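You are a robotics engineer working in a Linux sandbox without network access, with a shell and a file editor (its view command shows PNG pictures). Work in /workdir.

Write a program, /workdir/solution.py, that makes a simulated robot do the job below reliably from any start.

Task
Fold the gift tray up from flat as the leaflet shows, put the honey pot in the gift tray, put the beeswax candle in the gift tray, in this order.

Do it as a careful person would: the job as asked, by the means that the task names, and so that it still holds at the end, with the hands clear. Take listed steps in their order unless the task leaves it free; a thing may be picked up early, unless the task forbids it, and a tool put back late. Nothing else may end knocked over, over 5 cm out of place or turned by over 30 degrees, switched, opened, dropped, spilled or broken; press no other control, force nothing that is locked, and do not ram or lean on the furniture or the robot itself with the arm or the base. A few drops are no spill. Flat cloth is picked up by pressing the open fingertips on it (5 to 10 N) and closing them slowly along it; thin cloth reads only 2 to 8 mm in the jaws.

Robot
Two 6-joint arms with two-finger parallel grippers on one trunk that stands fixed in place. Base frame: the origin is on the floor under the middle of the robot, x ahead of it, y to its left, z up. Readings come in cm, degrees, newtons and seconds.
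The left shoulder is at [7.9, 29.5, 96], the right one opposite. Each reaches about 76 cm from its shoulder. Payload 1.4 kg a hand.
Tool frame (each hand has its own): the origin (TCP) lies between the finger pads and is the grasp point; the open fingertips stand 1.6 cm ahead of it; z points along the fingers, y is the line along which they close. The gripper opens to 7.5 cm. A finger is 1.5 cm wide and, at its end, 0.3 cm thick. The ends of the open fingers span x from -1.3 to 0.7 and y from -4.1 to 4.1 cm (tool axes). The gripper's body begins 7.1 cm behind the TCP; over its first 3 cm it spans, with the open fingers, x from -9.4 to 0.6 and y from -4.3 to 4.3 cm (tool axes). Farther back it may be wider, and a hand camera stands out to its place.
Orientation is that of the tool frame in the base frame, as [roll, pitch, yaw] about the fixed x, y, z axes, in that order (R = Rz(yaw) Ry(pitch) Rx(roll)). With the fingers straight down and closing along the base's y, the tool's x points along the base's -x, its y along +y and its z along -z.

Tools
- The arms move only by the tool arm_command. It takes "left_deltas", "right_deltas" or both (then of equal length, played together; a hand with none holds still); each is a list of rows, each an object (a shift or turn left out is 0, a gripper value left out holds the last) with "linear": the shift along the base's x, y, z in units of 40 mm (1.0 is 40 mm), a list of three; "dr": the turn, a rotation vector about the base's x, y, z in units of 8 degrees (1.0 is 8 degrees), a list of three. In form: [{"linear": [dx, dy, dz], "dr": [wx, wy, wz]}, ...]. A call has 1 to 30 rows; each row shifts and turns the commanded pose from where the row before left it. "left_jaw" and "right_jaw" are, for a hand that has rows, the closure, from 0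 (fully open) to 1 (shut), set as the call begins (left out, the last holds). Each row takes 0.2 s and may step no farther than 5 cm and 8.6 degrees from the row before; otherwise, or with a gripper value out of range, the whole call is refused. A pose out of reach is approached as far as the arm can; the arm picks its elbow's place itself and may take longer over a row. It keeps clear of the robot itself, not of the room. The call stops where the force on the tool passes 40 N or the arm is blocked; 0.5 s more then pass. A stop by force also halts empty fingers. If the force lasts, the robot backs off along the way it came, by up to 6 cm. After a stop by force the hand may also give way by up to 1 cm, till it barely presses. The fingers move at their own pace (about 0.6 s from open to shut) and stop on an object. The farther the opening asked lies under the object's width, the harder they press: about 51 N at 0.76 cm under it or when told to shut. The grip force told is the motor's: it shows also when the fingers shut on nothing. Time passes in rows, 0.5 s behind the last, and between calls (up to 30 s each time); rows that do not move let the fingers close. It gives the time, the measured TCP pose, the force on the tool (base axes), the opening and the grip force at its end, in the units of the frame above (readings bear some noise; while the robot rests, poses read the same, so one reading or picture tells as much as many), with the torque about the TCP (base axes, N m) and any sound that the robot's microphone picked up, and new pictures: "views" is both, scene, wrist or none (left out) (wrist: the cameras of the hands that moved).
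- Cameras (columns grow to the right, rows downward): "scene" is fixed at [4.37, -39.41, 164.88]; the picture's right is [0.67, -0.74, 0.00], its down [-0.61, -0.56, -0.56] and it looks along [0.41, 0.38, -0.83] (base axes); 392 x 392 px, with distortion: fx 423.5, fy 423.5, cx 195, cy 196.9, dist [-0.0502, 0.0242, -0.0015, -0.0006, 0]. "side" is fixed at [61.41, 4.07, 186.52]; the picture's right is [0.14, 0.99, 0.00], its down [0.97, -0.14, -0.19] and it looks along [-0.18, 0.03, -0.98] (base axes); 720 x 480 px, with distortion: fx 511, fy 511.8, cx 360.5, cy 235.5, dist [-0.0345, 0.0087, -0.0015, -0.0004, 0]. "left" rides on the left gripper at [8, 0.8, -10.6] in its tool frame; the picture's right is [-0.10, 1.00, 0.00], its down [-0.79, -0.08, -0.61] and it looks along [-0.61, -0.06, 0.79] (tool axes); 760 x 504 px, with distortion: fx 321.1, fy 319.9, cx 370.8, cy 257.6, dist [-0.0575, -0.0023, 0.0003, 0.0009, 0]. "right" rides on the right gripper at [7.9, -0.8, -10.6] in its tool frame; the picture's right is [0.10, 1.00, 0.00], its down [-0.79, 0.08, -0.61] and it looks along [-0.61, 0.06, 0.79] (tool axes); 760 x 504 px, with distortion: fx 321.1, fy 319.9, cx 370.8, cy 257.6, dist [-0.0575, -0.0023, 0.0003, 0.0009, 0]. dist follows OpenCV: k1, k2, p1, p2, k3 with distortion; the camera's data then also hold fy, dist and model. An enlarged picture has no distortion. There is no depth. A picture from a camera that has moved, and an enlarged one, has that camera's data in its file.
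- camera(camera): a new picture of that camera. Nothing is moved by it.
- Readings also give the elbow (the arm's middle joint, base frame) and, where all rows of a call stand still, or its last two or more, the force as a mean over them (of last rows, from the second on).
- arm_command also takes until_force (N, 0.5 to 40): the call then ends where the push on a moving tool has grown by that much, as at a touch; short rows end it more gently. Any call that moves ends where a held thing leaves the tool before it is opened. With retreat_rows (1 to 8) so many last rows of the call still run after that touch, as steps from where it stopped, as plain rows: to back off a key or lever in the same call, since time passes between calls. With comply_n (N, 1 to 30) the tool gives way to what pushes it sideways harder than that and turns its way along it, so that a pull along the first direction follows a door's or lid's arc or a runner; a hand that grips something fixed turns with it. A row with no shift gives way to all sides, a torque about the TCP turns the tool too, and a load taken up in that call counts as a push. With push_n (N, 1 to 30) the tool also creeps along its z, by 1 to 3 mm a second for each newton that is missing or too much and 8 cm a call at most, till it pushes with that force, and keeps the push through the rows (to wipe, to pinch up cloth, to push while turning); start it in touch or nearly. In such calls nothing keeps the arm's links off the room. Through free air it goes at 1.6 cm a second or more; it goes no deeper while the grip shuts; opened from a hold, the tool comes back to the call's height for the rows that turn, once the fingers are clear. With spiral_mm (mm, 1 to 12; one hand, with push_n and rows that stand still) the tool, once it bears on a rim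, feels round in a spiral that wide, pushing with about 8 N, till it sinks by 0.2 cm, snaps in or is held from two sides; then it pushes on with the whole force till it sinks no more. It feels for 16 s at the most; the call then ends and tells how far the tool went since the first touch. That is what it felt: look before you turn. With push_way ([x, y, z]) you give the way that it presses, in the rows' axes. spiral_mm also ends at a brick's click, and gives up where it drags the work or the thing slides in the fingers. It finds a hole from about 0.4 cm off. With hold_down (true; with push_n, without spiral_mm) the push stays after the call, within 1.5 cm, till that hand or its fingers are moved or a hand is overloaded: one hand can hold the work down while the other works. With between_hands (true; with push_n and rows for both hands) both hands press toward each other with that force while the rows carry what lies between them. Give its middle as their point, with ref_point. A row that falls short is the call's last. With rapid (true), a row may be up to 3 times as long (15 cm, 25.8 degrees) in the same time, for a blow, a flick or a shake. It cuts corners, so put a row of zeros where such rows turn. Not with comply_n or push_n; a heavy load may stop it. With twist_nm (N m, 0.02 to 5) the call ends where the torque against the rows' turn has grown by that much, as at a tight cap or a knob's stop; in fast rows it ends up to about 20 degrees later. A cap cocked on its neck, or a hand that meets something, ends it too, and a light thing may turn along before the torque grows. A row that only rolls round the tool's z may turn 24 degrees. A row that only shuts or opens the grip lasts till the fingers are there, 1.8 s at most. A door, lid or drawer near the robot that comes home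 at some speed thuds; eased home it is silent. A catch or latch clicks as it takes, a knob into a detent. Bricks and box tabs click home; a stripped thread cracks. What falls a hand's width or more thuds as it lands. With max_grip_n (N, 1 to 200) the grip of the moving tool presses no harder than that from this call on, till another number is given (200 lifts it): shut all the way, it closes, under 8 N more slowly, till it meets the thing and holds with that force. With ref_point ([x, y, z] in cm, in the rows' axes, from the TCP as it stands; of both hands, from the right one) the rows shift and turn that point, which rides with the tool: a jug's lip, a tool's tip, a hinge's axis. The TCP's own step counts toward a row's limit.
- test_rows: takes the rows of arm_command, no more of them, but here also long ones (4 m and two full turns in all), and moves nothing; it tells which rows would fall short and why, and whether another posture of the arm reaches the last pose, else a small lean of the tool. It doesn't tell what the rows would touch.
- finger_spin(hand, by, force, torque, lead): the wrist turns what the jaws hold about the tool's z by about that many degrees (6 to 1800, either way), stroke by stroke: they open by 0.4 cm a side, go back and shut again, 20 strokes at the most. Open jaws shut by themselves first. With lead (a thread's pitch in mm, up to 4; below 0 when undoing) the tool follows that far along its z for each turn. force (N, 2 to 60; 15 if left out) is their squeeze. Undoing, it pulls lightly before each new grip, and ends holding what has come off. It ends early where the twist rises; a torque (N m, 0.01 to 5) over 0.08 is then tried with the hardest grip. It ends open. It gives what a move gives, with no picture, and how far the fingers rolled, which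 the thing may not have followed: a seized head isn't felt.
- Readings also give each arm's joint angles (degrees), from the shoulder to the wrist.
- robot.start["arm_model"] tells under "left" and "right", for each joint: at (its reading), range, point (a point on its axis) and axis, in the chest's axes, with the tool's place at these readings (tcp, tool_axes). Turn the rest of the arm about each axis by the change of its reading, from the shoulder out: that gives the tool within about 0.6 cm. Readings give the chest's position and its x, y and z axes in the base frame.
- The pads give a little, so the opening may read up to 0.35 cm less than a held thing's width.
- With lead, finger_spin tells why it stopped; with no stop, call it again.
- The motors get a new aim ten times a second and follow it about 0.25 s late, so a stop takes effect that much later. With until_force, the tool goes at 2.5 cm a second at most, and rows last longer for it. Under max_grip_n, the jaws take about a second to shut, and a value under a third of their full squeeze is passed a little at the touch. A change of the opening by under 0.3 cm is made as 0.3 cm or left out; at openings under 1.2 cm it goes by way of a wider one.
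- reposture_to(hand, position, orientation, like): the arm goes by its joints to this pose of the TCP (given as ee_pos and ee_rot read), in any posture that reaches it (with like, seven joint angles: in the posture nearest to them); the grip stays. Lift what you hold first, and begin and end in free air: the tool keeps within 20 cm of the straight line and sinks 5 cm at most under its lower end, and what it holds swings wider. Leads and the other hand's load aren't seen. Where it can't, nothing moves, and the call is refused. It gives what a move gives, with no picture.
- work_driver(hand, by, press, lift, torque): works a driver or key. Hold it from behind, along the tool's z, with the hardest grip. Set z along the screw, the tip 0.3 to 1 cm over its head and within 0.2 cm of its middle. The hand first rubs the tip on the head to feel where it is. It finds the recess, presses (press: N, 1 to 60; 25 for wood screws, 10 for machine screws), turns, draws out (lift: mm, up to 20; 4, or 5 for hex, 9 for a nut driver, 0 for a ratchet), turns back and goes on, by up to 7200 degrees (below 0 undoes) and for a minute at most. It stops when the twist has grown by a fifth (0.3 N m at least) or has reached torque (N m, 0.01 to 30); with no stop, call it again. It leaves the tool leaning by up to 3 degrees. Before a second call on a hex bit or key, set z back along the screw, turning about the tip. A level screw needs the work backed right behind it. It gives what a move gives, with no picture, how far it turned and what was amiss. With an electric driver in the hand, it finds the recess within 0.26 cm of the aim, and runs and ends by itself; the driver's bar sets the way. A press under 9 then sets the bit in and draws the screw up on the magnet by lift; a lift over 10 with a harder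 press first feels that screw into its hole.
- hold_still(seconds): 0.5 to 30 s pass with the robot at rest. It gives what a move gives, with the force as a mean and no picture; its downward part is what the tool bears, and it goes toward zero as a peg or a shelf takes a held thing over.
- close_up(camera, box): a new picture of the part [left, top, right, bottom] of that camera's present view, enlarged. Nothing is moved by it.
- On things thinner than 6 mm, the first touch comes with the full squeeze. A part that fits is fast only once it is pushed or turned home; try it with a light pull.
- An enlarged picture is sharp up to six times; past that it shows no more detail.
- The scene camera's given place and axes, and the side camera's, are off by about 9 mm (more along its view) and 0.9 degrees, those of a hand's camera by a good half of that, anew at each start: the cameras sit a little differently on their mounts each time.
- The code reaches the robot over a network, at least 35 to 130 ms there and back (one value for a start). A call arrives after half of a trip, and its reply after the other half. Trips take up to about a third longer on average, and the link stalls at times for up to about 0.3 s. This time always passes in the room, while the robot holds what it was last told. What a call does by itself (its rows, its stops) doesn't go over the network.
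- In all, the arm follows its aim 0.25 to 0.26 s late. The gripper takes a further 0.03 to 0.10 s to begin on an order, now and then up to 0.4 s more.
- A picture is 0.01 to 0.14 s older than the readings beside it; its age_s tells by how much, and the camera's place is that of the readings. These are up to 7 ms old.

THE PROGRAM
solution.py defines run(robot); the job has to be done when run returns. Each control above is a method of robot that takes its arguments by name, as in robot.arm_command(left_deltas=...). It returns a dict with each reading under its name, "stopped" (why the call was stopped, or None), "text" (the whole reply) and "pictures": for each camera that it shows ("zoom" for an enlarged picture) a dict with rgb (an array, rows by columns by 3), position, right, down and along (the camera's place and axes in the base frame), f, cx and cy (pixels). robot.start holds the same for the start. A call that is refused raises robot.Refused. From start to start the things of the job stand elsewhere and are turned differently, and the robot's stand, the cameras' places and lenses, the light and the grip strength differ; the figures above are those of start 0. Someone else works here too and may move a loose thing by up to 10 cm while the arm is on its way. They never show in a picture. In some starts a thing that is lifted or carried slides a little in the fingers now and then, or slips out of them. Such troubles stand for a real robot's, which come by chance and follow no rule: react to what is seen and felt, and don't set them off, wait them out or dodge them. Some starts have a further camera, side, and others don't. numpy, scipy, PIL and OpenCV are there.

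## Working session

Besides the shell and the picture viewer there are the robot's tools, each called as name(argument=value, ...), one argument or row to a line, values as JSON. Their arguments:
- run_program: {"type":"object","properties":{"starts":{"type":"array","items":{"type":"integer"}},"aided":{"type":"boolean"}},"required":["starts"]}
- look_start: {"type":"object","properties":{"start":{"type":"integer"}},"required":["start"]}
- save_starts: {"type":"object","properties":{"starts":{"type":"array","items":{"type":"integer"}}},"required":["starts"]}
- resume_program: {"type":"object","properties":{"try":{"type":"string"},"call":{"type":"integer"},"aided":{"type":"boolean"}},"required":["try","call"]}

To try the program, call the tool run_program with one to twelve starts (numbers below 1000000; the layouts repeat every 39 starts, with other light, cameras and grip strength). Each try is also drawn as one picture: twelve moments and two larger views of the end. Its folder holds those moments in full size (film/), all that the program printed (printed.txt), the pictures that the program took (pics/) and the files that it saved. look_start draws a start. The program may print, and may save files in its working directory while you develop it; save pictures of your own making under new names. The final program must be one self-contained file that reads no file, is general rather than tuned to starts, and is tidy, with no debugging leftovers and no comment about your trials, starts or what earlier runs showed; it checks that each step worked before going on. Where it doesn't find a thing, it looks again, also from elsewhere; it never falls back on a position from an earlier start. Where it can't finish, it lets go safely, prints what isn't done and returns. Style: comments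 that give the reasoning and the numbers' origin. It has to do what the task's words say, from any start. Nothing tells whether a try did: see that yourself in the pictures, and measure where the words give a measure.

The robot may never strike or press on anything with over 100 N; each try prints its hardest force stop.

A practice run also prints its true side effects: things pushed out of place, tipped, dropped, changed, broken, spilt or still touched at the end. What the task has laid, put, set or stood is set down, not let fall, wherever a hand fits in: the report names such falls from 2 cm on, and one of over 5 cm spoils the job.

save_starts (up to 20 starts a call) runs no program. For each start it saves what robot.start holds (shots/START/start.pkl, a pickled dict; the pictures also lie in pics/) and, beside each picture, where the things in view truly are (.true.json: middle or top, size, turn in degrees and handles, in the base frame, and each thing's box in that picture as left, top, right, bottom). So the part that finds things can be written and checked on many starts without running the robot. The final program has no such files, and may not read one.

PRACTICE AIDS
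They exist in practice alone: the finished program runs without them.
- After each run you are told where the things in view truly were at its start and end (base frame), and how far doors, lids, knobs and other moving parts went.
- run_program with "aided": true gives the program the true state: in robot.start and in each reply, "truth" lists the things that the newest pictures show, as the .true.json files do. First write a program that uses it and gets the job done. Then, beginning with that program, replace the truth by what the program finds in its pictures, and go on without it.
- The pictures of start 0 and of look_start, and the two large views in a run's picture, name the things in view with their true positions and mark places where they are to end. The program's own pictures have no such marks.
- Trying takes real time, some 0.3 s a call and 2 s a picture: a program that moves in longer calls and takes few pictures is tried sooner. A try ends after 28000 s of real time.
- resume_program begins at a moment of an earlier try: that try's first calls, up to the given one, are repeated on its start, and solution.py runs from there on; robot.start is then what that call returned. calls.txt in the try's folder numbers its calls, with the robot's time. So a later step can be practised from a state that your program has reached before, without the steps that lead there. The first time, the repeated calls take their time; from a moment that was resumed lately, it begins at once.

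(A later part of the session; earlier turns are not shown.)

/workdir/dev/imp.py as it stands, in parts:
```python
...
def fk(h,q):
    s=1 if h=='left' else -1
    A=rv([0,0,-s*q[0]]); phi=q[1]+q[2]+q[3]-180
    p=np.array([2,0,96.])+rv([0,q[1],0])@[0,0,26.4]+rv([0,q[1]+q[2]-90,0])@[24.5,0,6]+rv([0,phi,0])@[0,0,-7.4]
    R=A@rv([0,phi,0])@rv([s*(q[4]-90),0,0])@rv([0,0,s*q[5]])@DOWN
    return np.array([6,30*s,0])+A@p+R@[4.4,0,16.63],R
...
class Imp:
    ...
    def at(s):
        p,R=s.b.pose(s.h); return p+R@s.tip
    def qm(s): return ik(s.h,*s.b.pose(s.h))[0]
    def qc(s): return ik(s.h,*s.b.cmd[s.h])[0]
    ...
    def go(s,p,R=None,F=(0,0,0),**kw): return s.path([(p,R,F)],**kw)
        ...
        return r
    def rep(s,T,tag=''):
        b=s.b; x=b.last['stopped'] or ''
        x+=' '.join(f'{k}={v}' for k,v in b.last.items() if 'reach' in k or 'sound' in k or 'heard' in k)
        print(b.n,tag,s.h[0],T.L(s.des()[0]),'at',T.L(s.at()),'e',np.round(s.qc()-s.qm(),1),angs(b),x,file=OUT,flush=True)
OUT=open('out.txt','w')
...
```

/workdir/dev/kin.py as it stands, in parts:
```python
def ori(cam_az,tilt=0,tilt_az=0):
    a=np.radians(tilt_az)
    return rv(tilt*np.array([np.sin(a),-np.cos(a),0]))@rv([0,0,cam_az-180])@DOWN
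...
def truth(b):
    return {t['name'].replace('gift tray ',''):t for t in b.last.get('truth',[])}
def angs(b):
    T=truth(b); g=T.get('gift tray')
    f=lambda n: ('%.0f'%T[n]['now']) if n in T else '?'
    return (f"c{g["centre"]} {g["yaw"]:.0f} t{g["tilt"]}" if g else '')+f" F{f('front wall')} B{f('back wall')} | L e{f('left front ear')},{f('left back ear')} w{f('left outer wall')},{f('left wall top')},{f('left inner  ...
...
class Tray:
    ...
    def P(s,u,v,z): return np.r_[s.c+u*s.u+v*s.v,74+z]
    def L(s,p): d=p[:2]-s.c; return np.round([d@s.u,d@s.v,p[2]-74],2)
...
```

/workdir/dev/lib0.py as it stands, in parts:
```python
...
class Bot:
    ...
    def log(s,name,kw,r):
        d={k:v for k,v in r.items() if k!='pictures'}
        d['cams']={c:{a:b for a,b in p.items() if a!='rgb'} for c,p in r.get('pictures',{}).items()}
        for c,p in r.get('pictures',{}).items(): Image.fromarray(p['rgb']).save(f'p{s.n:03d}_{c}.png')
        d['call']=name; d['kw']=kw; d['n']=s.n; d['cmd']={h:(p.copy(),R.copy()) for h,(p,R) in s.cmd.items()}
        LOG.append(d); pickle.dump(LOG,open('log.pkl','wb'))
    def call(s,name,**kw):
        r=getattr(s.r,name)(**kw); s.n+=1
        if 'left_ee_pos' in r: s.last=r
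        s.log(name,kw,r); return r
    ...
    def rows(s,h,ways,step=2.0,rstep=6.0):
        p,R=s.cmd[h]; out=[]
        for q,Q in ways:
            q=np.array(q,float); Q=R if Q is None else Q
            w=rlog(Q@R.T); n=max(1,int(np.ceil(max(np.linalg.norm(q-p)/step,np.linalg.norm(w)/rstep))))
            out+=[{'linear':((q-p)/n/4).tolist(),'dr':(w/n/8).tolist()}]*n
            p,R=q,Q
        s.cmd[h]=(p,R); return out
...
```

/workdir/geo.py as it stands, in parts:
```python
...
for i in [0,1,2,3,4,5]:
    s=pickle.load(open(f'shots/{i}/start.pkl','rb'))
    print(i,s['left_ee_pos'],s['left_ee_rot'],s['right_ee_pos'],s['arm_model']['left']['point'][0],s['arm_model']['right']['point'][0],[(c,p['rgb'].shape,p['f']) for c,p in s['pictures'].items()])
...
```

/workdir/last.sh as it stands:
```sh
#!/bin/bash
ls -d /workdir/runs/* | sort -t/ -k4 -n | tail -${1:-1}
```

View /workdir/v.png

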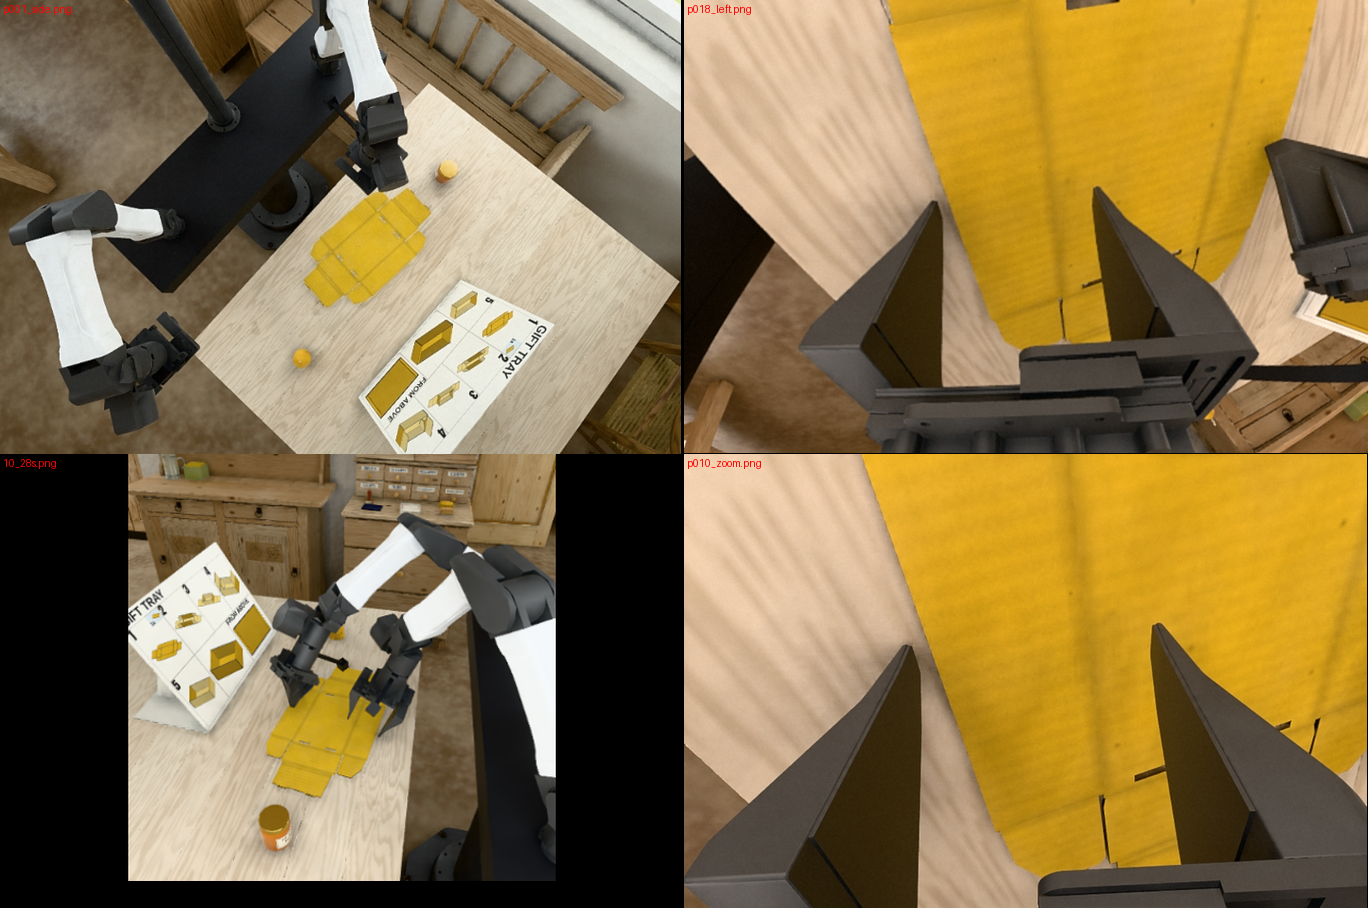

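```bash
cd /workdir; python3 - <<'E'
s=open('dev/imp.py').read()
s=s.replace("    def rep(s,T,tag=''):","""    def jgo(s,dq,n=1,wait=0,**kw):
        q0=s.qc(); out=[fk(s.h,q0+np.array(dq,float)*k/n) for k in range(1,n+1)]
        return s.b.call('arm_command',**{s.h+'_deltas':s.b.rows(s.h,out,4.9,8.4)+[{}]*wait},**kw)
    def rep(s,T,tag=''):""")
s=s.replace("x+=' '.join(f'{k}={v}' for k,v in b.last.items() if 'reach' in k or 'sound' in k or 'heard' in k)","x+=' '.join(f'{k[:22]}={v}' for k,v in b.last.items() if 'reach' in k or 'sound' in k or 'heard' in k)")
s=s.replace("angs(b),x,file","x,angs(b),file")
open('dev/imp.py','w').write(s)
E
cat > dev/e6.py <<'E'
def run(robot):
    b=Bot(robot); T=Tray(b); A=Imp(b,'left'); B=Imp(b,'right')
    var={37.5:(20,1),39.2:(20,0),39.6:(55,0)}[round(T.c[0],1)]
    tilt,jaw=var; print(var,file=OUT)
    Rr=ori(180,10,90)
    B.go(T.P(-18,0,3),Rr,jaw=1,step=3)
    B.go(T.P(-18,0,0.3),Rr,step=0.7)
    B.go(T.P(-18,0,0.3),Rr,[0,0,-8],step=0.7); B.rep(T)
    Rl=ori(T.a+90,tilt,T.a+180); V=-np.r_[T.u,0]; Z=np.array([0,0,1.])
    sy=-np.sign(Rl[:,1]@V); A.tip=np.array([0.3,sy*3.9*(1-jaw),1.6])
    A.go(T.P(21,0,8),Rl,jaw=jaw,step=3)
    A.go(T.P(21,0,1),Rl,step=1.5,wait=1); A.rep(T)
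    A.go(T.P(21,0,-0.3),Rl,step=0.4); A.rep(T)
    b.call('camera',camera='side')
    z0=T.L(A.at())[2]
    e=A.qc()-A.qm()
    A.jgo(-e+[0,1.0,0,0,0,0]); A.rep(T)
    for i in range(4):
        A.jgo([1.1,0,0,0,0,0],2); A.rep(T)
    b.call('close_up',camera='left',box=[130,100,600,400])
    A.jgo([0,-2.3,0,0,0,0],1); A.rep(T)
    for i in range(6):
        A.jgo([0,-0.6,0,0,0,0],1); A.rep(T,[t['centre'][2] for n,t in truth(b).items() if 'inner' in n])
    b.call('camera',camera='left')
    for i in range(4):
        A.jgo([1.5,0,0,0,0,0],2); A.rep(T,[t['centre'][2] for n,t in truth(b).items() if 'inner' in n])
    b.call('camera',camera='left')
E
cat dev/lib0.py dev/kin.py dev/imp.py dev/e6.py > solution.py; python3 -c "import solution"
```

```text
(no output)
```

run_program(
  starts=[26,16,33],
  aided=true,
)

```text
start 26: the program ran to its end; ended at 27 s after 26 calls; force stops 0; side effects: gift tray left inner is still touched; picture: runs/009_start26/film.png
truly, at the start (base frame, cm): gift tray middle [37.5, 0.0, 74.1], turned 90.0 degrees; honey pot middle [44.4, 38.1, 77.2], turned -116.0 degrees; gift tray inside top [37.1, 0.0, 74.3], turned 90.0 degrees; beeswax candle middle [41.9, -25.0, 76.7], turned -80.0 degrees; gift tray right inner wall middle [37.4, 17.4, 74.1], turned to -0.0 degrees (shut 90.0, open 0.0); gift tray right wall top middle [37.4, 14.4, 74.1], turned to -0.0 degrees (shut 90.0, open 0.0); gift tray right outer wall middle [37.4, 11.5, 74.1], turned to 0.0 degrees (shut 90.0, open 0.0); gift tray right back ear middle [29.3, 10.9, 74.1], turned to -0.0 degrees (shut 90.0, open 0.0); gift tray right front ear middle [45.6, 11.0, 74.1], turned to -0.0 degrees (shut 90.0, open 0.0); gift tray back wall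 middle [29.2, -0.1, 74.1], turned to -0.0 degrees (shut 90.0, open 0.0); gift tray front wall middle [45.8, 0.0, 74.1], turned to -0.0 degrees (shut 90.0, open 0.0); gift tray left inner wall middle [37.6, -17.5, 74.1], turned to -0.0 degrees (shut 90.0, open 0.0); gift tray left back ear middle [29.4, -11.1, 74.1], turned to 0.0 degrees (shut 90.0, open 0.0); gift tray left wall top middle [37.6, -14.5, 74.1], turned to -0.0 degrees (shut 90.0, open 0.0); gift tray left outer wall middle [37.6, -11.5, 74.1], turned to 0.0 degrees (shut 90.0, open 0.0); gift tray left front ear middle [45.7, -11.0, 74.1], turned to -0.0 degrees (shut 90.0, open 0.0)
truly, at the end (base frame, cm): gift tray middle [37.5, 0.0, 74.2], turned 90.0 degrees; honey pot middle [44.4, 38.1, 77.2], turned -116.0 degrees; gift tray inside top [37.1, 0.0, 74.3], turned 90.0 degrees; beeswax candle middle [41.9, -25.0, 76.7], turned -80.0 degrees; gift tray left inner wall middle [37.6, -17.5, 74.1], turned to 0.1 degrees (shut 90.0, open 0.0); gift tray right inner wall middle [37.4, 17.4, 74.2], turned to -0.0 degrees (shut 90.0, open 0.0); gift tray right wall top middle [37.4, 14.4, 74.2], turned to -0.0 degrees (shut 90.0, open 0.0); gift tray left wall top middle [37.6, -14.5, 74.1], turned to -0.0 degrees (shut 90.0, open 0.0); gift tray right outer wall middle [37.4, 11.5, 74.2], turned to 0.0 degrees (shut 90.0, open 0.0); gift tray left outer wall middle [37.6, -11.5, 74.1], turned to -0.0 degrees (shut 90.0, open 0.0); gift tray right back ear middle [29.3, 10.9, 74.1], turned to 0.0 degrees (shut 90.0, open 0.0); gift tray right front ear middle [45.6, 11.0, 74.2], turned to -0.0 degrees (shut 90.0, open 0.0); gift tray left back ear middle [29.4, -11.1, 74.2], turned to -0.0 degrees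 (shut 90.0, open 0.0); gift tray left front ear middle [45.7, -11.0, 74.2], turned to -0.0 degrees (shut 90.0, open 0.0); gift tray back wall middle [29.2, -0.1, 74.2], turned to 0.0 degrees (shut 90.0, open 0.0); gift tray front wall middle [45.8, 0.0, 74.2], turned to -0.0 degrees (shut 90.0, open 0.0)
truly, parts that move: gift tray right inner wall turns from 90 (shut) to 0 (open) degrees: -0 at the start, -0 to -0 on the way, -0 at the end; gift tray right wall top turns from 90 (shut) to 0 (open) degrees: -0 at the start, -0 to -0 on the way, -0 at the end; gift tray right outer wall turns from 90 (shut) to 0 (open) degrees: 0 at the start, 0 to 0 on the way, 0 at the end; gift tray right back ear turns from 90 (shut) to 0 (open) degrees: -0 at the start, -0 to -0 on the way, 0 at the end; gift tray right front ear turns from 90 (shut) to 0 (open) degrees: -0 at the start, -0 to -0 on the way, -0 at the end; gift tray back wall turns from 90 (shut) to 0 (open) degrees: -0 at the start, -0 to -0 on the way, 0 at the end; gift tray front wall turns from 90 (shut) to 0 (open) degrees: -0 at the start, -0 to -0 on the way, -0 at the end; gift tray left inner wall turns from 90 (shut) to 0 (open) degrees: -0 at the start, -0 to 0.1 on the way, 0.1 at the end

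start 16: the program ran to its end; ended at 27 s after 26 calls; force stops 0; side effects: gift tray left inner is still touched; picture: runs/009_start16/film.png
truly, at the start (base frame, cm): gift tray middle [39.2, 3.5, 74.1], turned 82.0 degrees; honey pot middle [43.7, 39.5, 77.2], turned -59.0 degrees; gift tray inside top [38.8, 3.6, 74.3], turned 82.0 degrees; beeswax candle middle [41.6, -22.6, 76.7], turned -75.0 degrees; gift tray left back ear middle [29.5, -6.2, 74.1], turned to 0.0 degrees (shut 90.0, open 0.0); gift tray left outer wall middle [37.5, -7.9, 74.1], turned to 0.0 degrees (shut 90.0, open 0.0); gift tray left wall top middle [37.1, -10.8, 74.1], turned to -0.0 degrees (shut 90.0, open 0.0); gift tray back wall middle [30.9, 4.7, 74.1], turned to -0.0 degrees (shut 90.0, open 0.0); gift tray left inner wall middle [36.7, -13.7, 74.1], turned to -0.0 degrees (shut 90.0, open 0.0); gift tray right back ear middle [32.6, 15.5, 74.1], turned to -0.0 degrees (shut 90.0, open 0.0); gift tray right outer wall middle [40.8, 14.9, 74.1], turned to 0.0 degrees (shut 90.0, open 0.0); gift tray right wall top middle [41.2, 17.9, 74.1], turned to -0.0 degrees (shut 90.0, open 0.0); gift tray right inner wall middle [41.6, 20.8, 74.1], turned to -0.0 degrees (shut 90.0, open 0.0); gift tray left front ear middle [45.7, -8.5, 74.1], turned to -0.0 degrees (shut 90.0, open 0.0); gift tray front wall middle [47.4, 2.4, 74.1], turned to -0.0 degrees (shut 90.0, open 0.0); gift tray right front ear middle [48.8, 13.2, 74.1], turned to -0.0 degrees (shut 90.0, open 0.0)
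truly, at the end (base frame, cm): gift tray middle [39.2, 3.5, 74.2], turned 82.0 degrees; honey pot middle [43.7, 39.5, 77.2], turned -59.0 degrees; gift tray inside top [38.8, 3.6, 74.3], turned 82.0 degrees; beeswax candle middle [41.6, -22.6, 76.7], turned -75.0 degrees; gift tray left inner wall middle [36.7, -13.7, 74.1], turned to 0.0 degrees (shut 90.0, open 0.0); gift tray left wall top middle [37.1, -10.8, 74.1], turned to -0.0 degrees (shut 90.0, open 0.0); gift tray right outer wall middle [40.8, 14.9, 74.2], turned to 0.0 degrees (shut 90.0, open 0.0); gift tray right wall top middle [41.2, 17.9, 74.2], turned to -0.0 degrees (shut 90.0, open 0.0); gift tray left outer wall middle [37.5, -7.9, 74.1], turned to -0.0 degrees (shut 90.0, open 0.0); gift tray right inner wall middle [41.6, 20.8, 74.2], turned to 0.0 degrees (shut 90.0, open 0.0); gift tray right back ear middle [32.6, 15.5, 74.2], turned to 0.0 degrees (shut 90.0, open 0.0); gift tray right front ear middle [48.8, 13.2, 74.1], turned to 0.0 degrees (shut 90.0, open 0.0); gift tray left front ear middle [45.7, -8.5, 74.2], turned to -0.0 degrees (shut 90.0, open 0.0); gift tray left back ear middle [29.5, -6.2, 74.2], turned to -0.0 degrees (shut 90.0, open 0.0); gift tray back wall middle [30.9, 4.7, 74.2], turned to -0.0 degrees (shut 90.0, open 0.0); gift tray front wall middle [47.4, 2.3, 74.1], turned to 0.0 degrees (shut 90.0, open 0.0)
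truly, parts that move: gift tray left back ear turns from 90 (shut) to 0 (open) degrees: 0 at the start, 0 to 0 on the way, -0 at the end; gift tray left outer wall turns from 90 (shut) to 0 (open) degrees: 0 at the start, 0 to 0 on the way, -0 at the end; gift tray left wall top turns from 90 (shut) to 0 (open) degrees: -0 at the start, -0 to -0 on the way, -0 at the end; gift tray back wall turns from 90 (shut) to 0 (open) degrees: -0 at the start, -0 to -0 on the way, -0 at the end; gift tray left inner wall turns from 90 (shut) to 0 (open) degrees: -0 at the start, -0 to -0 on the way, 0 at the end; gift tray right back ear turns from 90 (shut) to 0 (open) degrees: -0 at the start, -0 to -0 on the way, 0 at the end; gift tray right outer wall turns from 90 (shut) to 0 (open) degrees: 0 at the start, 0 to 0 on the way, 0 at the end; gift tray right wall top turns from 90 (shut) to 0 (open) degrees: -0 at the start, -0 to -0 on the way, -0 at the end

start 33: the program ran to its end; ended at 29 s after 26 calls; force stops 0; side effects: gift tray left inner is still touched; picture: runs/009_start33/film.png
truly, at the start (base frame, cm): gift tray middle [39.6, 9.3, 74.1], turned 93.0 degrees; honey pot middle [44.6, 43.3, 77.2], turned -72.0 degrees; gift tray inside top [39.2, 9.3, 74.3], turned 93.0 degrees; beeswax candle middle [46.9, -22.8, 76.7], turned -105.0 degrees; gift tray right inner wall middle [38.7, 26.7, 74.1], turned to -0.0 degrees (shut 90.0, open 0.0); gift tray right wall top middle [38.8, 23.7, 74.1], turned to -0.0 degrees (shut 90.0, open 0.0); gift tray right outer wall middle [39.0, 20.8, 74.1], turned to 0.0 degrees (shut 90.0, open 0.0); gift tray right back ear middle [30.9, 19.8, 74.1], turned to -0.0 degrees (shut 90.0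, open 0.0); gift tray right front ear middle [47.2, 20.6, 74.1], turned to -0.0 degrees (shut 90.0, open 0.0); gift tray left back ear middle [32.0, -2.1, 74.1], turned to 0.0 degrees (shut 90.0, open 0.0); gift tray left inner wall middle [40.4, -8.1, 74.1], turned to -0.0 degrees (shut 90.0, open 0.0); gift tray left wall top middle [40.3, -5.2, 74.1], turned to -0.0 degrees (shut 90.0, open 0.0); gift tray left outer wall middle [40.1, -2.2, 74.1], turned to 0.0 degrees (shut 90.0, open 0.0); gift tray back wall middle [31.3, 8.9, 74.1], turned to -0.0 degrees (shut 90.0, open 0.0); gift tray front wall middle [47.9, 9.7, 74.1], turned to -0.0 degrees (shut 90.0, open 0.0); gift tray left front ear middle [48.3, -1.3, 74.1], turned to -0.0 degrees (shut 90.0, open 0.0)
truly, at the end (base frame, cm): gift tray middle [39.6, 9.3, 74.2], turned 93.0 degrees; honey pot middle [44.6, 43.3, 77.2], turned -72.0 degrees; gift tray inside top [39.2, 9.2, 74.3], turned 93.0 degrees; beeswax candle middle [46.9, -22.8, 76.7], turned -105.0 degrees; gift tray left inner wall middle [40.4, -8.1, 74.1], turned to 0.0 degrees (shut 90.0, open 0.0); gift tray left wall top middle [40.3, -5.2, 74.1], turned to -0.0 degrees (shut 90.0, open 0.0); gift tray right wall top middle [38.9, 23.7, 74.2], turned to 0.0 degrees (shut 90.0, open 0.0); gift tray right inner wall middle [38.7, 26.7, 74.2], turned to 0.0 degrees (shut 90.0, open 0.0); gift tray right outer wall middle [39.0, 20.8, 74.2], turned to -0.0 degrees (shut 90.0, open 0.0); gift tray left outer wall middle [40.2, -2.2, 74.1], turned to -0.0 degrees (shut 90.0, open 0.0); gift tray right front ear middle [47.2, 20.6, 74.2], turned to 0.0 degrees (shut 90.0, open 0.0); gift tray right back ear middle [30.9, 19.8, 74.2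], turned to -0.0 degrees (shut 90.0, open 0.0); gift tray left front ear middle [48.3, -1.3, 74.1], turned to 0.0 degrees (shut 90.0, open 0.0); gift tray left back ear middle [32.0, -2.1, 74.2], turned to -0.0 degrees (shut 90.0, open 0.0); gift tray front wall middle [47.9, 9.7, 74.2], turned to 0.0 degrees (shut 90.0, open 0.0); gift tray back wall middle [31.3, 8.9, 74.2], turned to -0.0 degrees (shut 90.0, open 0.0)
truly, parts that move: gift tray right inner wall turns from 90 (shut) to 0 (open) degrees: -0 at the start, -0 to -0 on the way, 0 at the end; gift tray right wall top turns from 90 (shut) to 0 (open) degrees: -0 at the start, -0 to -0 on the way, 0 at the end; gift tray right outer wall turns from 90 (shut) to 0 (open) degrees: 0 at the start, 0 to 0 on the way, -0 at the end; gift tray right back ear turns from 90 (shut) to 0 (open) degrees: -0 at the start, -0 to -0 on the way, -0 at the end; gift tray right front ear turns from 90 (shut) to 0 (open) degrees: -0 at the start, -0 to -0 on the way, 0 at the end; gift tray left back ear turns from 90 (shut) to 0 (open) degrees: 0 at the start, 0 to 0 on the way, -0 at the end; gift tray left inner wall turns from 90 (shut) to 0 (open) degrees: -0 at the start, -0 to -0 on the way, 0 at the end; gift tray left wall top turns from 90 (shut) to 0 (open) degrees: -0 at the start, -0 to -0 on the way, -0 at the end
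```

```bash
cd /workdir; for d in $(./last.sh 3); do echo $d; cat $d/out.txt | sed -e 's/ \+/ /g' -e 's/-0\([, ]\|$\)/0\1/g' -e 's/ l \[[^]]*\]//'; done
```

```text
/workdir/runs/009_start16
(20, 0)
3 r [-18. 0. 0.3] at [-18.38 -0.25 0.27] e [ 0. 3.2 1.7 -2.9 1.1 -0.8] c[39.2, 3.5, 74.1] 82 t0 F0 B0 | L e0,0 w0,0,0 | R e0,0 w0,0,0
5 at [21.06 -0.3 0.86] e [-0.1 1.4 0.4 -0.7 -0.8 -0.6] c[39.2, 3.5, 74.2] 82 t0 F0 B0 | L e0,0 w0,0,0 | R e0,0 w0,0,0
6 at [21.06 -0.19 0.03] e [-0.2 2. 0.6 -1.3 -0.8 -0.6] c[39.2, 3.5, 74.2] 82 t0 F0 B0 | L e0,0 w0,0,0 | R e0,0 w0,0,0
8 at [20.97 -0.17 0.05] e [-0.1 1. 0.1 -0. 0. -0. ] c[39.2, 3.5, 74.2] 82 t0 F0 B0 | L e0,0 w0,0,0 | R e0,0 w0,0,0
9 at [20.85 -0.2 0.05] e [ 0.7 1. 0.1 -0.1 -0.2 -0.1] c[39.2, 3.5, 74.2] 82 t0 F0 B0 | L e0,0 w0,0,0 | R e0,0 w0,0,0
10 at [20.83 -0.19 0.06] e [ 1.2 1. 0.2 -0.2 -1.2 0. ] c[39.2, 3.5, 74.2] 82 t0 F0 B0 | L e0,0 w0,0,0 | R e0,0 w0,0,0
11 at [20.81 -0.2 0.06] e [ 1.5 1.1 0.1 -0.2 -2.7 -0. ] c[39.2, 3.5, 74.2] 82 t0 F0 B0 | L e0,0 w0,0,0 | R e0,0 w0,0,0
12 at [20.16 -0.2 0.06] e [ 1.2 1.1 0.2 -0.3 -3.5 0.1] c[39.2, 3.5, 74.2] 82 t0 F0 B0 | L e0,0 w0,0,0 | R e0,0 w0,0,0
14 at [20.15 -0.16 0.07] e [ 1.2 -1.3 0.4 -0.4 -3.5 0.2] c[39.2, 3.5, 74.2] 82 t0 F0 B0 | L e0,0 w0,0,0 | R e0,0 w0,0,0
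15 [74.1, 74.2] at [20.15 -0.15 0.08] e [ 1.1 -1.8 0.3 -0.2 -3.5 0.2] c[39.2, 3.5, 74.2] 82 t0 F0 B0 | L e0,0 w0,0,0 | R e0,0 w0,0,0
16 [74.1, 74.2] at [20.11 -0.11 0.15] e [ 1.1 -2.3 0.3 -0.2 -3.5 0.1] c[39.2, 3.5, 74.2] 82 t0 F0 B0 | L e0,0 w0,0,0 | R e0,0 w0,0,0
17 [74.1, 74.2] at [18.74 0.23 0.89] e [ 0.1 -1.7 0.2 -0.3 -1.3 0.1] c[39.2, 3.5, 74.2] 82 t0 F0 B0 | L e0,0 w0,0,0 | R e0,0 w0,0,0
18 [74.1, 74.2] at [18.64 0.34 1.06] e [ 0.1 -2.1 0.2 -0.3 -1. 0.2] c[39.2, 3.5, 74.2] 82 t0 F0 B0 | L e0,0 w0,0,0 | R e0,0 w0,0,0
19 [74.1, 74.2] at [18.63 0.64 1.51] e [ 0.1 -1.9 0.2 -0.2 -1. 0.2] c[39.2, 3.5, 74.2] 82 t0 F0 B0 | L e0,0 w0,0,0 | R e0,0 w0,0,0
20 [74.1, 74.2] at [18.6 0.93 2.05] e [ 0.1 -1.6 0.1 -0.1 -0.9 0.2] c[39.2, 3.5, 74.2] 82 t0 F0 B0 | L e0,0 w0,0,0 | R e0,0 w0,0,0
22 [74.1, 74.2] at [17.72 0.85 2.05] e [ 0.2 -1.6 0.1 -0.1 -0.9 0.1] c[39.2, 3.5, 74.2] 82 t0 F0 B0 | L e0,0 w0,0,0 | R e0,0 w0,0,0
23 [74.1, 74.2] at [16.7 0.75 2.07] e [ 0.2 -1.6 0.1 -0.1 -0.9 0.3] c[39.2, 3.5, 74.2] 82 t0 F0 B0 | L e0,0 w0,0,0 | R e0,0 w0,0,0
24 [74.1, 74.2] at [15.68 0.57 2.09] e [ 0.1 -1.5 0. -0.1 -0.9 0.3] c[39.2, 3.5, 74.2] 82 t0 F0 B0 | L e0,0 w0,0,0 | R e0,0 w0,0,0
25 [74.1, 74.2] at [14.71 0.43 2.09] e [ 0.1 -1.5 0.1 -0.1 -0.8 0.3] c[39.2, 3.5, 74.2] 82 t0 F0 B0 | L e0,0 w0,0,0 | R e0,0 w0,0,0
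/workdir/runs/009_start26
(20, 1)
3 r [-18. 0. 0.3] at [-18.17 -0.35 0.25] e [ 0.3 3.1 1.8 -3.1 0.9 0.5] c[37.5, 0.0, 74.2] 90 t0 F0 B0 | L e0,0 w0,0,0 | R e0,0 w0,0,0
5 at [20.99 -0.37 0.81] e [-0.3 1.1 0.8 -1.1 -0.7 -0.6] c[37.5, 0.0, 74.2] 90 t0 F0 B0 | L e0,0 w0,0,0 | R e0,0 w0,0,0
6 at [20.99 -0.4 0.19] e [-0.1 2. 1. -2.5 -0.4 -0.6] c[37.5, 0.0, 74.2] 90 t0 F0 B0 | L e0,0 w0,0,0 | R e0,0 w0,0,0
8 at [20.91 -0.42 0.23] e [-0.1 1.1 -0.1 0. -0. -0.1] c[37.5, 0.0, 74.2] 90 t0 F0 B0 | L e0,0 w0,0,0 | R e0,0 w0,0,0
9 at [20.79 -0.5 0.24] e [ 0.8 1.1 -0.1 -0.1 0.1 -0.1] c[37.5, 0.0, 74.2] 90 t0 F0 B0 | L e0,0 w0,0,0 | R e0,0 w0,0,0
10 at [20.74 -0.48 0.25] e [ 1.4 1.1 0.3 -0.4 -0.7 -0.1] c[37.5, 0.0, 74.2] 90 t0 F0 B0 | L e0,0 w0,0,0 | R e0,0 w0,0,0
11 at [20.68 -0.49 0.23] e [ 1.8 1.2 0.3 -0.5 -1.7 -0.1] c[37.5, 0.0, 74.2] 90 t0 F0 B0 | L e0,0 w0,0,0 | R e0,0 w0,0,0
12 at [20.64 -0.52 0.21] e [ 2.2 1.4 0.3 -0.6 -2.9 0. ] c[37.5, 0.0, 74.2] 90 t0 F0 B0 | L e0,0 w0,0,0 | R e0,0 w0,0,0
14 at [19.73 -0.74 0.34] e [ 0.6 -0.7 0.4 -0.7 -2.6 0.1] c[37.5, 0.0, 74.2] 90 t0 F0 B0 | L e0,0 w0,0,0 | R e0,0 w0,0,0
15 [74.1, 74.2] at [19.74 -0.73 0.37] e [ 0.6 -1.2 0.3 -0.6 -2.6 0.1] c[37.5, 0.0, 74.2] 90 t0 F0 B0 | L e0,0 w0,0,0 | R e0,0 w0,0,0
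16 [74.1, 74.2] at [19.72 -0.7 0.38] e [ 0.6 -1.9 0.4 -0.7 -2.6 0.1] c[37.5, 0.0, 74.2] 90 t0 F0 B0 | L e0,0 w0,0,0 | R e0,0 w0,0,0
17 [74.1, 74.2] at [19.11 -0.46 0.97] e [ 0.4 -1.6 0.4 -0.6 -1.2 0.1] c[37.5, 0.0, 74.2] 90 t0 F0 B0 | L e0,0 w0,0,0 | R e0,0 w0,0,0
18 [74.1, 74.2] at [18.86 -0.19 1.38] e [ 0.2 -1.5 0.4 -0.5 -0.8 0.1] c[37.5, 0.0, 74.2] 90 t0 F0 B0 | L e0,0 w0,0,0 | R e0,0 w0,0,0
19 [74.1, 74.2] at [18.83 -0.05 1.61] e [ 0.3 -1.7 0.4 -0.5 -0.7 0.1] c[37.5, 0.0, 74.2] 90 t0 F0 B0 | L e0,0 w0,0,0 | R e0,0 w0,0,0
20 [74.1, 74.2] at [18.8 0.16 1.88] e [ 0.2 -1.8 0.4 -0.4 -0.7 0.1] c[37.5, 0.0, 74.2] 90 t0 F0 B0 | L e0,0 w0,0,0 | R e0,0 w0,0,0
22 [74.1, 74.2] at [17.96 -0.11 2.02] e [ 0.2 -1.5 0.3 -0.4 -0.7 0.1] c[37.5, 0.0, 74.2] 90 t0 F0 B0 | L e0,0 w0,0,0 | R e0,0 w0,0,0
23 [74.1, 74.2] at [17.12 -0.42 2.03] e [ 0.2 -1.5 0.4 -0.4 -0.6 0.1] c[37.5, 0.0, 74.2] 90 t0 F0 B0 | L e0,0 w0,0,0 | R e0,0 w0,0,0
24 [74.1, 74.2] at [16.28 -0.78 2.05] e [ 0.2 -1.5 0.4 -0.4 -0.7 0. ] c[37.5, 0.0, 74.2] 90 t0 F0 B0 | L e0,0 w0,0,0 | R e0,0 w0,0,0
25 [74.1, 74.2] at [15.46 -1.14 2.05] e [ 0.2 -1.4 0.3 -0.3 -0.7 -0. ] c[37.5, 0.0, 74.2] 90 t0 F0 B0 | L e0,0 w0,0,0 | R e0,0 w0,0,0
/workdir/runs/009_start33
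(55, 0)
3 r [-18. 0. 0.3] at [-17.97 -0.29 0.09] e [-0.4 3.5 1.4 -1.5 1.6 -0.8] c[39.6, 9.3, 74.2] 93 t0 F0 B0 | L e0,0 w0,0,0 | R e0,0 w0,0,0
5 at [21.05 -0.36 0.64] e [-0.1 1.2 0.3 -0.3 -1.1 -0.7] c[39.6, 9.3, 74.2] 93 t0 F0 B0 | L e0,0 w0,0,0 | R e0,0 w0,0,0
6 at [21.2 0.2 0.09] e [-0.2 1.6 -0.1 -2.1 -1.2 -0.5] c[39.6, 9.3, 74.2] 93 t0 F0 B0 | L e0,0 w0,0,0 | R e0,0 w0,0,0
8 at [21.19 0.18 0.11] e [-0. 1. 0. -0.1 -0. -0. ] c[39.6, 9.3, 74.2] 93 t0 F0 B0 | L e0,0 w0,0,0 | R e0,0 w0,0,0
9 at [21.02 0.19 0.15] e [ 0.8 1.1 -0. -0. 0. -0.2] c[39.6, 9.3, 74.2] 93 t0 F0 B0 | L e0,0 w0,0,0 | R e0,0 w0,0,0
10 at [20.77 0.17 0.16] e [ 1.4 1. 0.1 -0.2 -0.1 -0.1] c[39.6, 9.3, 74.2] 93 t0 F0 B0 | L e0,0 w0,0,0 | R e0,0 w0,0,0
11 at [20.36 0.12 0.16] e [ 1.6 1.1 0.2 -0.4 -0.5 -0.1] c[39.6, 9.3, 74.2] 93 t0 F0 B0 | L e0,0 w0,0,0 | R e0,0 w0,0,0
12 at [19.87 0.1 0.15] e [ 1.6 1. 0.5 -0.6 -0.9 -0.1] c[39.6, 9.3, 74.2] 93 t0 F0 B0 | L e0,0 w0,0,0 | R e0,0 w0,0,0
14 at [19.86 0.15 0.2 ] e [ 1.5 -1.1 0.5 -0.5 -1. -0.2] c[39.6, 9.3, 74.2] 93 t0 F0 B0 | L e0,0 w0,0,0 | R e0,0 w0,0,0
15 [74.1, 74.2] at [19.89 0.28 0.23] e [ 1.4 -1.5 0.6 -0.5 -1.3 -0.1] c[39.6, 9.3, 74.2] 93 t0 F0 B0 | L e0,0 w0,0,0 | R e0,0 w0,0,0
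16 [74.1, 74.2] at [19.88 0.37 0.25] e [ 1.3 -1.9 0.5 -0.1 -1.4 -0.1] c[39.6, 9.3, 74.2] 93 t0 F0 B0 | L e0,0 w0,0,0 | R e0,0 w0,0,0
17 [74.1, 74.2] at [19.52 0.65 0.69] e [ 0.4 -1.6 0.4 -0.1 -1.5 -0.1] c[39.6, 9.3, 74.2] 93 t0 F0 B0 | L e0,0 w0,0,0 | R e0,0 w0,0,0
18 [74.1, 74.2] at [19.43 0.69 0.77] e [ 0.3 -2.1 0.4 -0.1 -1.5 -0.1] c[39.6, 9.3, 74.2] 93 t0 F0 B0 | L e0,0 w0,0,0 | R e0,0 w0,0,0
19 [74.1, 74.2] at [19.38 1.02 1.2 ] e [ 0.1 -1.9 0.6 -0.1 -1.3 -0.1] c[39.6, 9.3, 74.2] 93 t0 F0 B0 | L e0,0 w0,0,0 | R e0,0 w0,0,0
20 [74.1, 74.2] at [19.36 1.09 1.33] e [ 0.1 -2.3 0.6 -0.2 -1.3 -0.1] c[39.6, 9.3, 74.2] 93 t0 F0 B0 | L e0,0 w0,0,0 | R e0,0 w0,0,0
22 [74.1, 74.2] at [18.59 1.17 1.61] e [ 0.3 -1.8 0.5 -0.2 -1.1 -0. ] c[39.6, 9.3, 74.2] 93 t0 F0 B0 | L e0,0 w0,0,0 | R e0,0 w0,0,0
23 [74.1, 74.2] at [17.74 1.09 1.6 ] e [ 0.4 -1.9 0.6 -0.2 -1.1 -0.1] c[39.6, 9.3, 74.2] 93 t0 F0 B0 | L e0,0 w0,0,0 | R e0,0 w0,0,0
24 [74.1, 74.2] at [16.83 0.94 1.64] e [ 0.3 -1.7 0.4 0. -1.1 -0.2] c[39.6, 9.3, 74.2] 93 t0 F0 B0 | L e0,0 w0,0,0 | R e0,0 w0,0,0
25 [74.1, 74.2] at [15.93 0.8 1.65] e [ 0.3 -1.8 0.5 -0.1 -1. -0.1] c[39.6, 9.3, 74.2] 93 t0 F0 B0 | L e0,0 w0,0,0 | R e0,0 w0,0,0
```

```bash
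cd /workdir; python3 -c "
from PIL import Image
m=Image.new('RGB',(1500,500))
for i,(s,box) in enumerate(((26,(250,60,500,260)),(16,(330,60,580,260)),(33,(330,60,580,260)))):
    a=Image.open(f'runs/009_start{s}/p013_zoom.png');print(a.size);m.paste(a.crop(box).resize((500,400),Image.LANCZOS),(500*i,0))
m.crop((0,0,1500,400)).save('v.png')"
```

```text
(760, 505)
(760, 505)
(760, 505)
```

View /workdir/v.png

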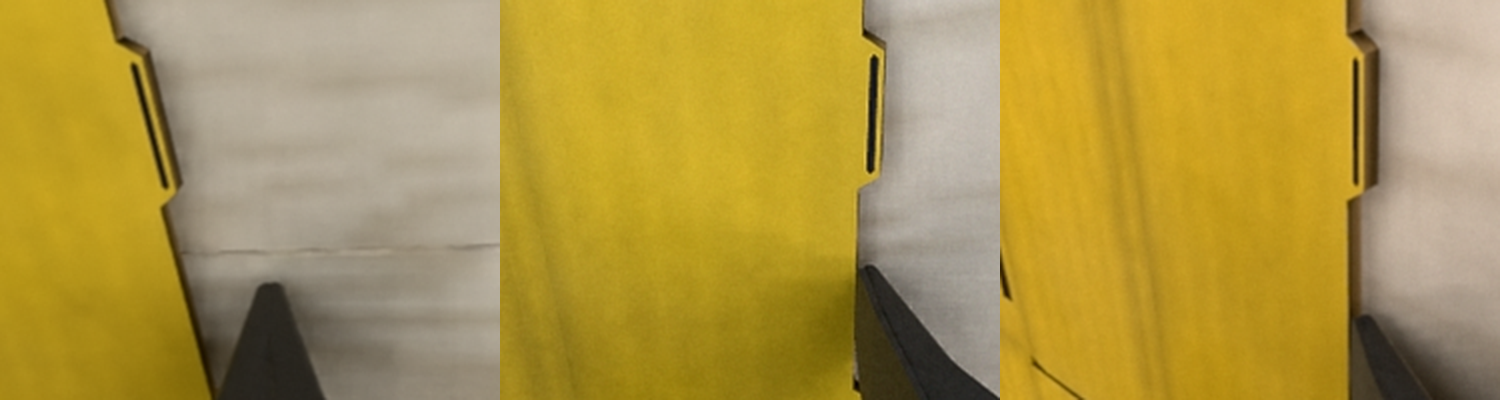

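```bash
cd /workdir; cat > dev/cam.py <<'E'
import cv2
def project(c,P):
    d=np.asarray(P,float)-c['position']; z=d@c['along']; zz=np.maximum(z,1e-3)
    x=d@c['right']/zz; y=d@c['down']/zz
    if 'dist' in c:
        k1,k2,p1,p2,k3=c['dist']; r=np.minimum(x*x+y*y,3.0); g=1+k1*r+k2*r*r+k3*r**3
        x,y=x*g+2*p1*x*y+p2*(r+2*x*x),y*g+p1*(r+2*y*y)+2*p2*x*y
    return np.stack([c['f']*x+c['cx'],c.get('fy',c['f'])*y+c['cy']],-1)
def topview(c,x0,x1,y0,y1,S,z=74.0):
    X,Y=np.meshgrid(x1-np.arange(int((x1-x0)*S))/S,y1-np.arange(int((y1-y0)*S))/S,indexing='ij')
    uv=project(c,np.stack([X,Y,np.full_like(X,z)],-1)).astype('f4')
    return cv2.remap(c['rgb'],uv[...,0],uv[...,1],cv2.INTER_LINEAR)
E
cat > t.py <<'E'
exec(open('dev/lib0.py').read()); exec(open('dev/cam.py').read())
ims=[]
for i in (26,37,11,5,0,29,10,19,24,30,2,28):
    s=pickle.load(open(f'shots/{i}/start.pkl','rb'))
    o=topview(s['pictures']['side'],5,95,-55,65,4).copy()
    for x in range(10,95,10): o[(95-x)*4,::4]=(255,0,0)
    for y in range(-50,65,10): o[::4,(65-y)*4]=(255,0,0) if y else (0,0,255)
    cv2.putText(o,str(i),(5,20),0,0.7,(0,255,0),2); ims.append(o)
Image.fromarray(np.vstack([np.hstack(ims[k:k+4]) for k in (0,4,8)])).save('v.png')
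E
python3 t.py
```

```text
(no output)
```

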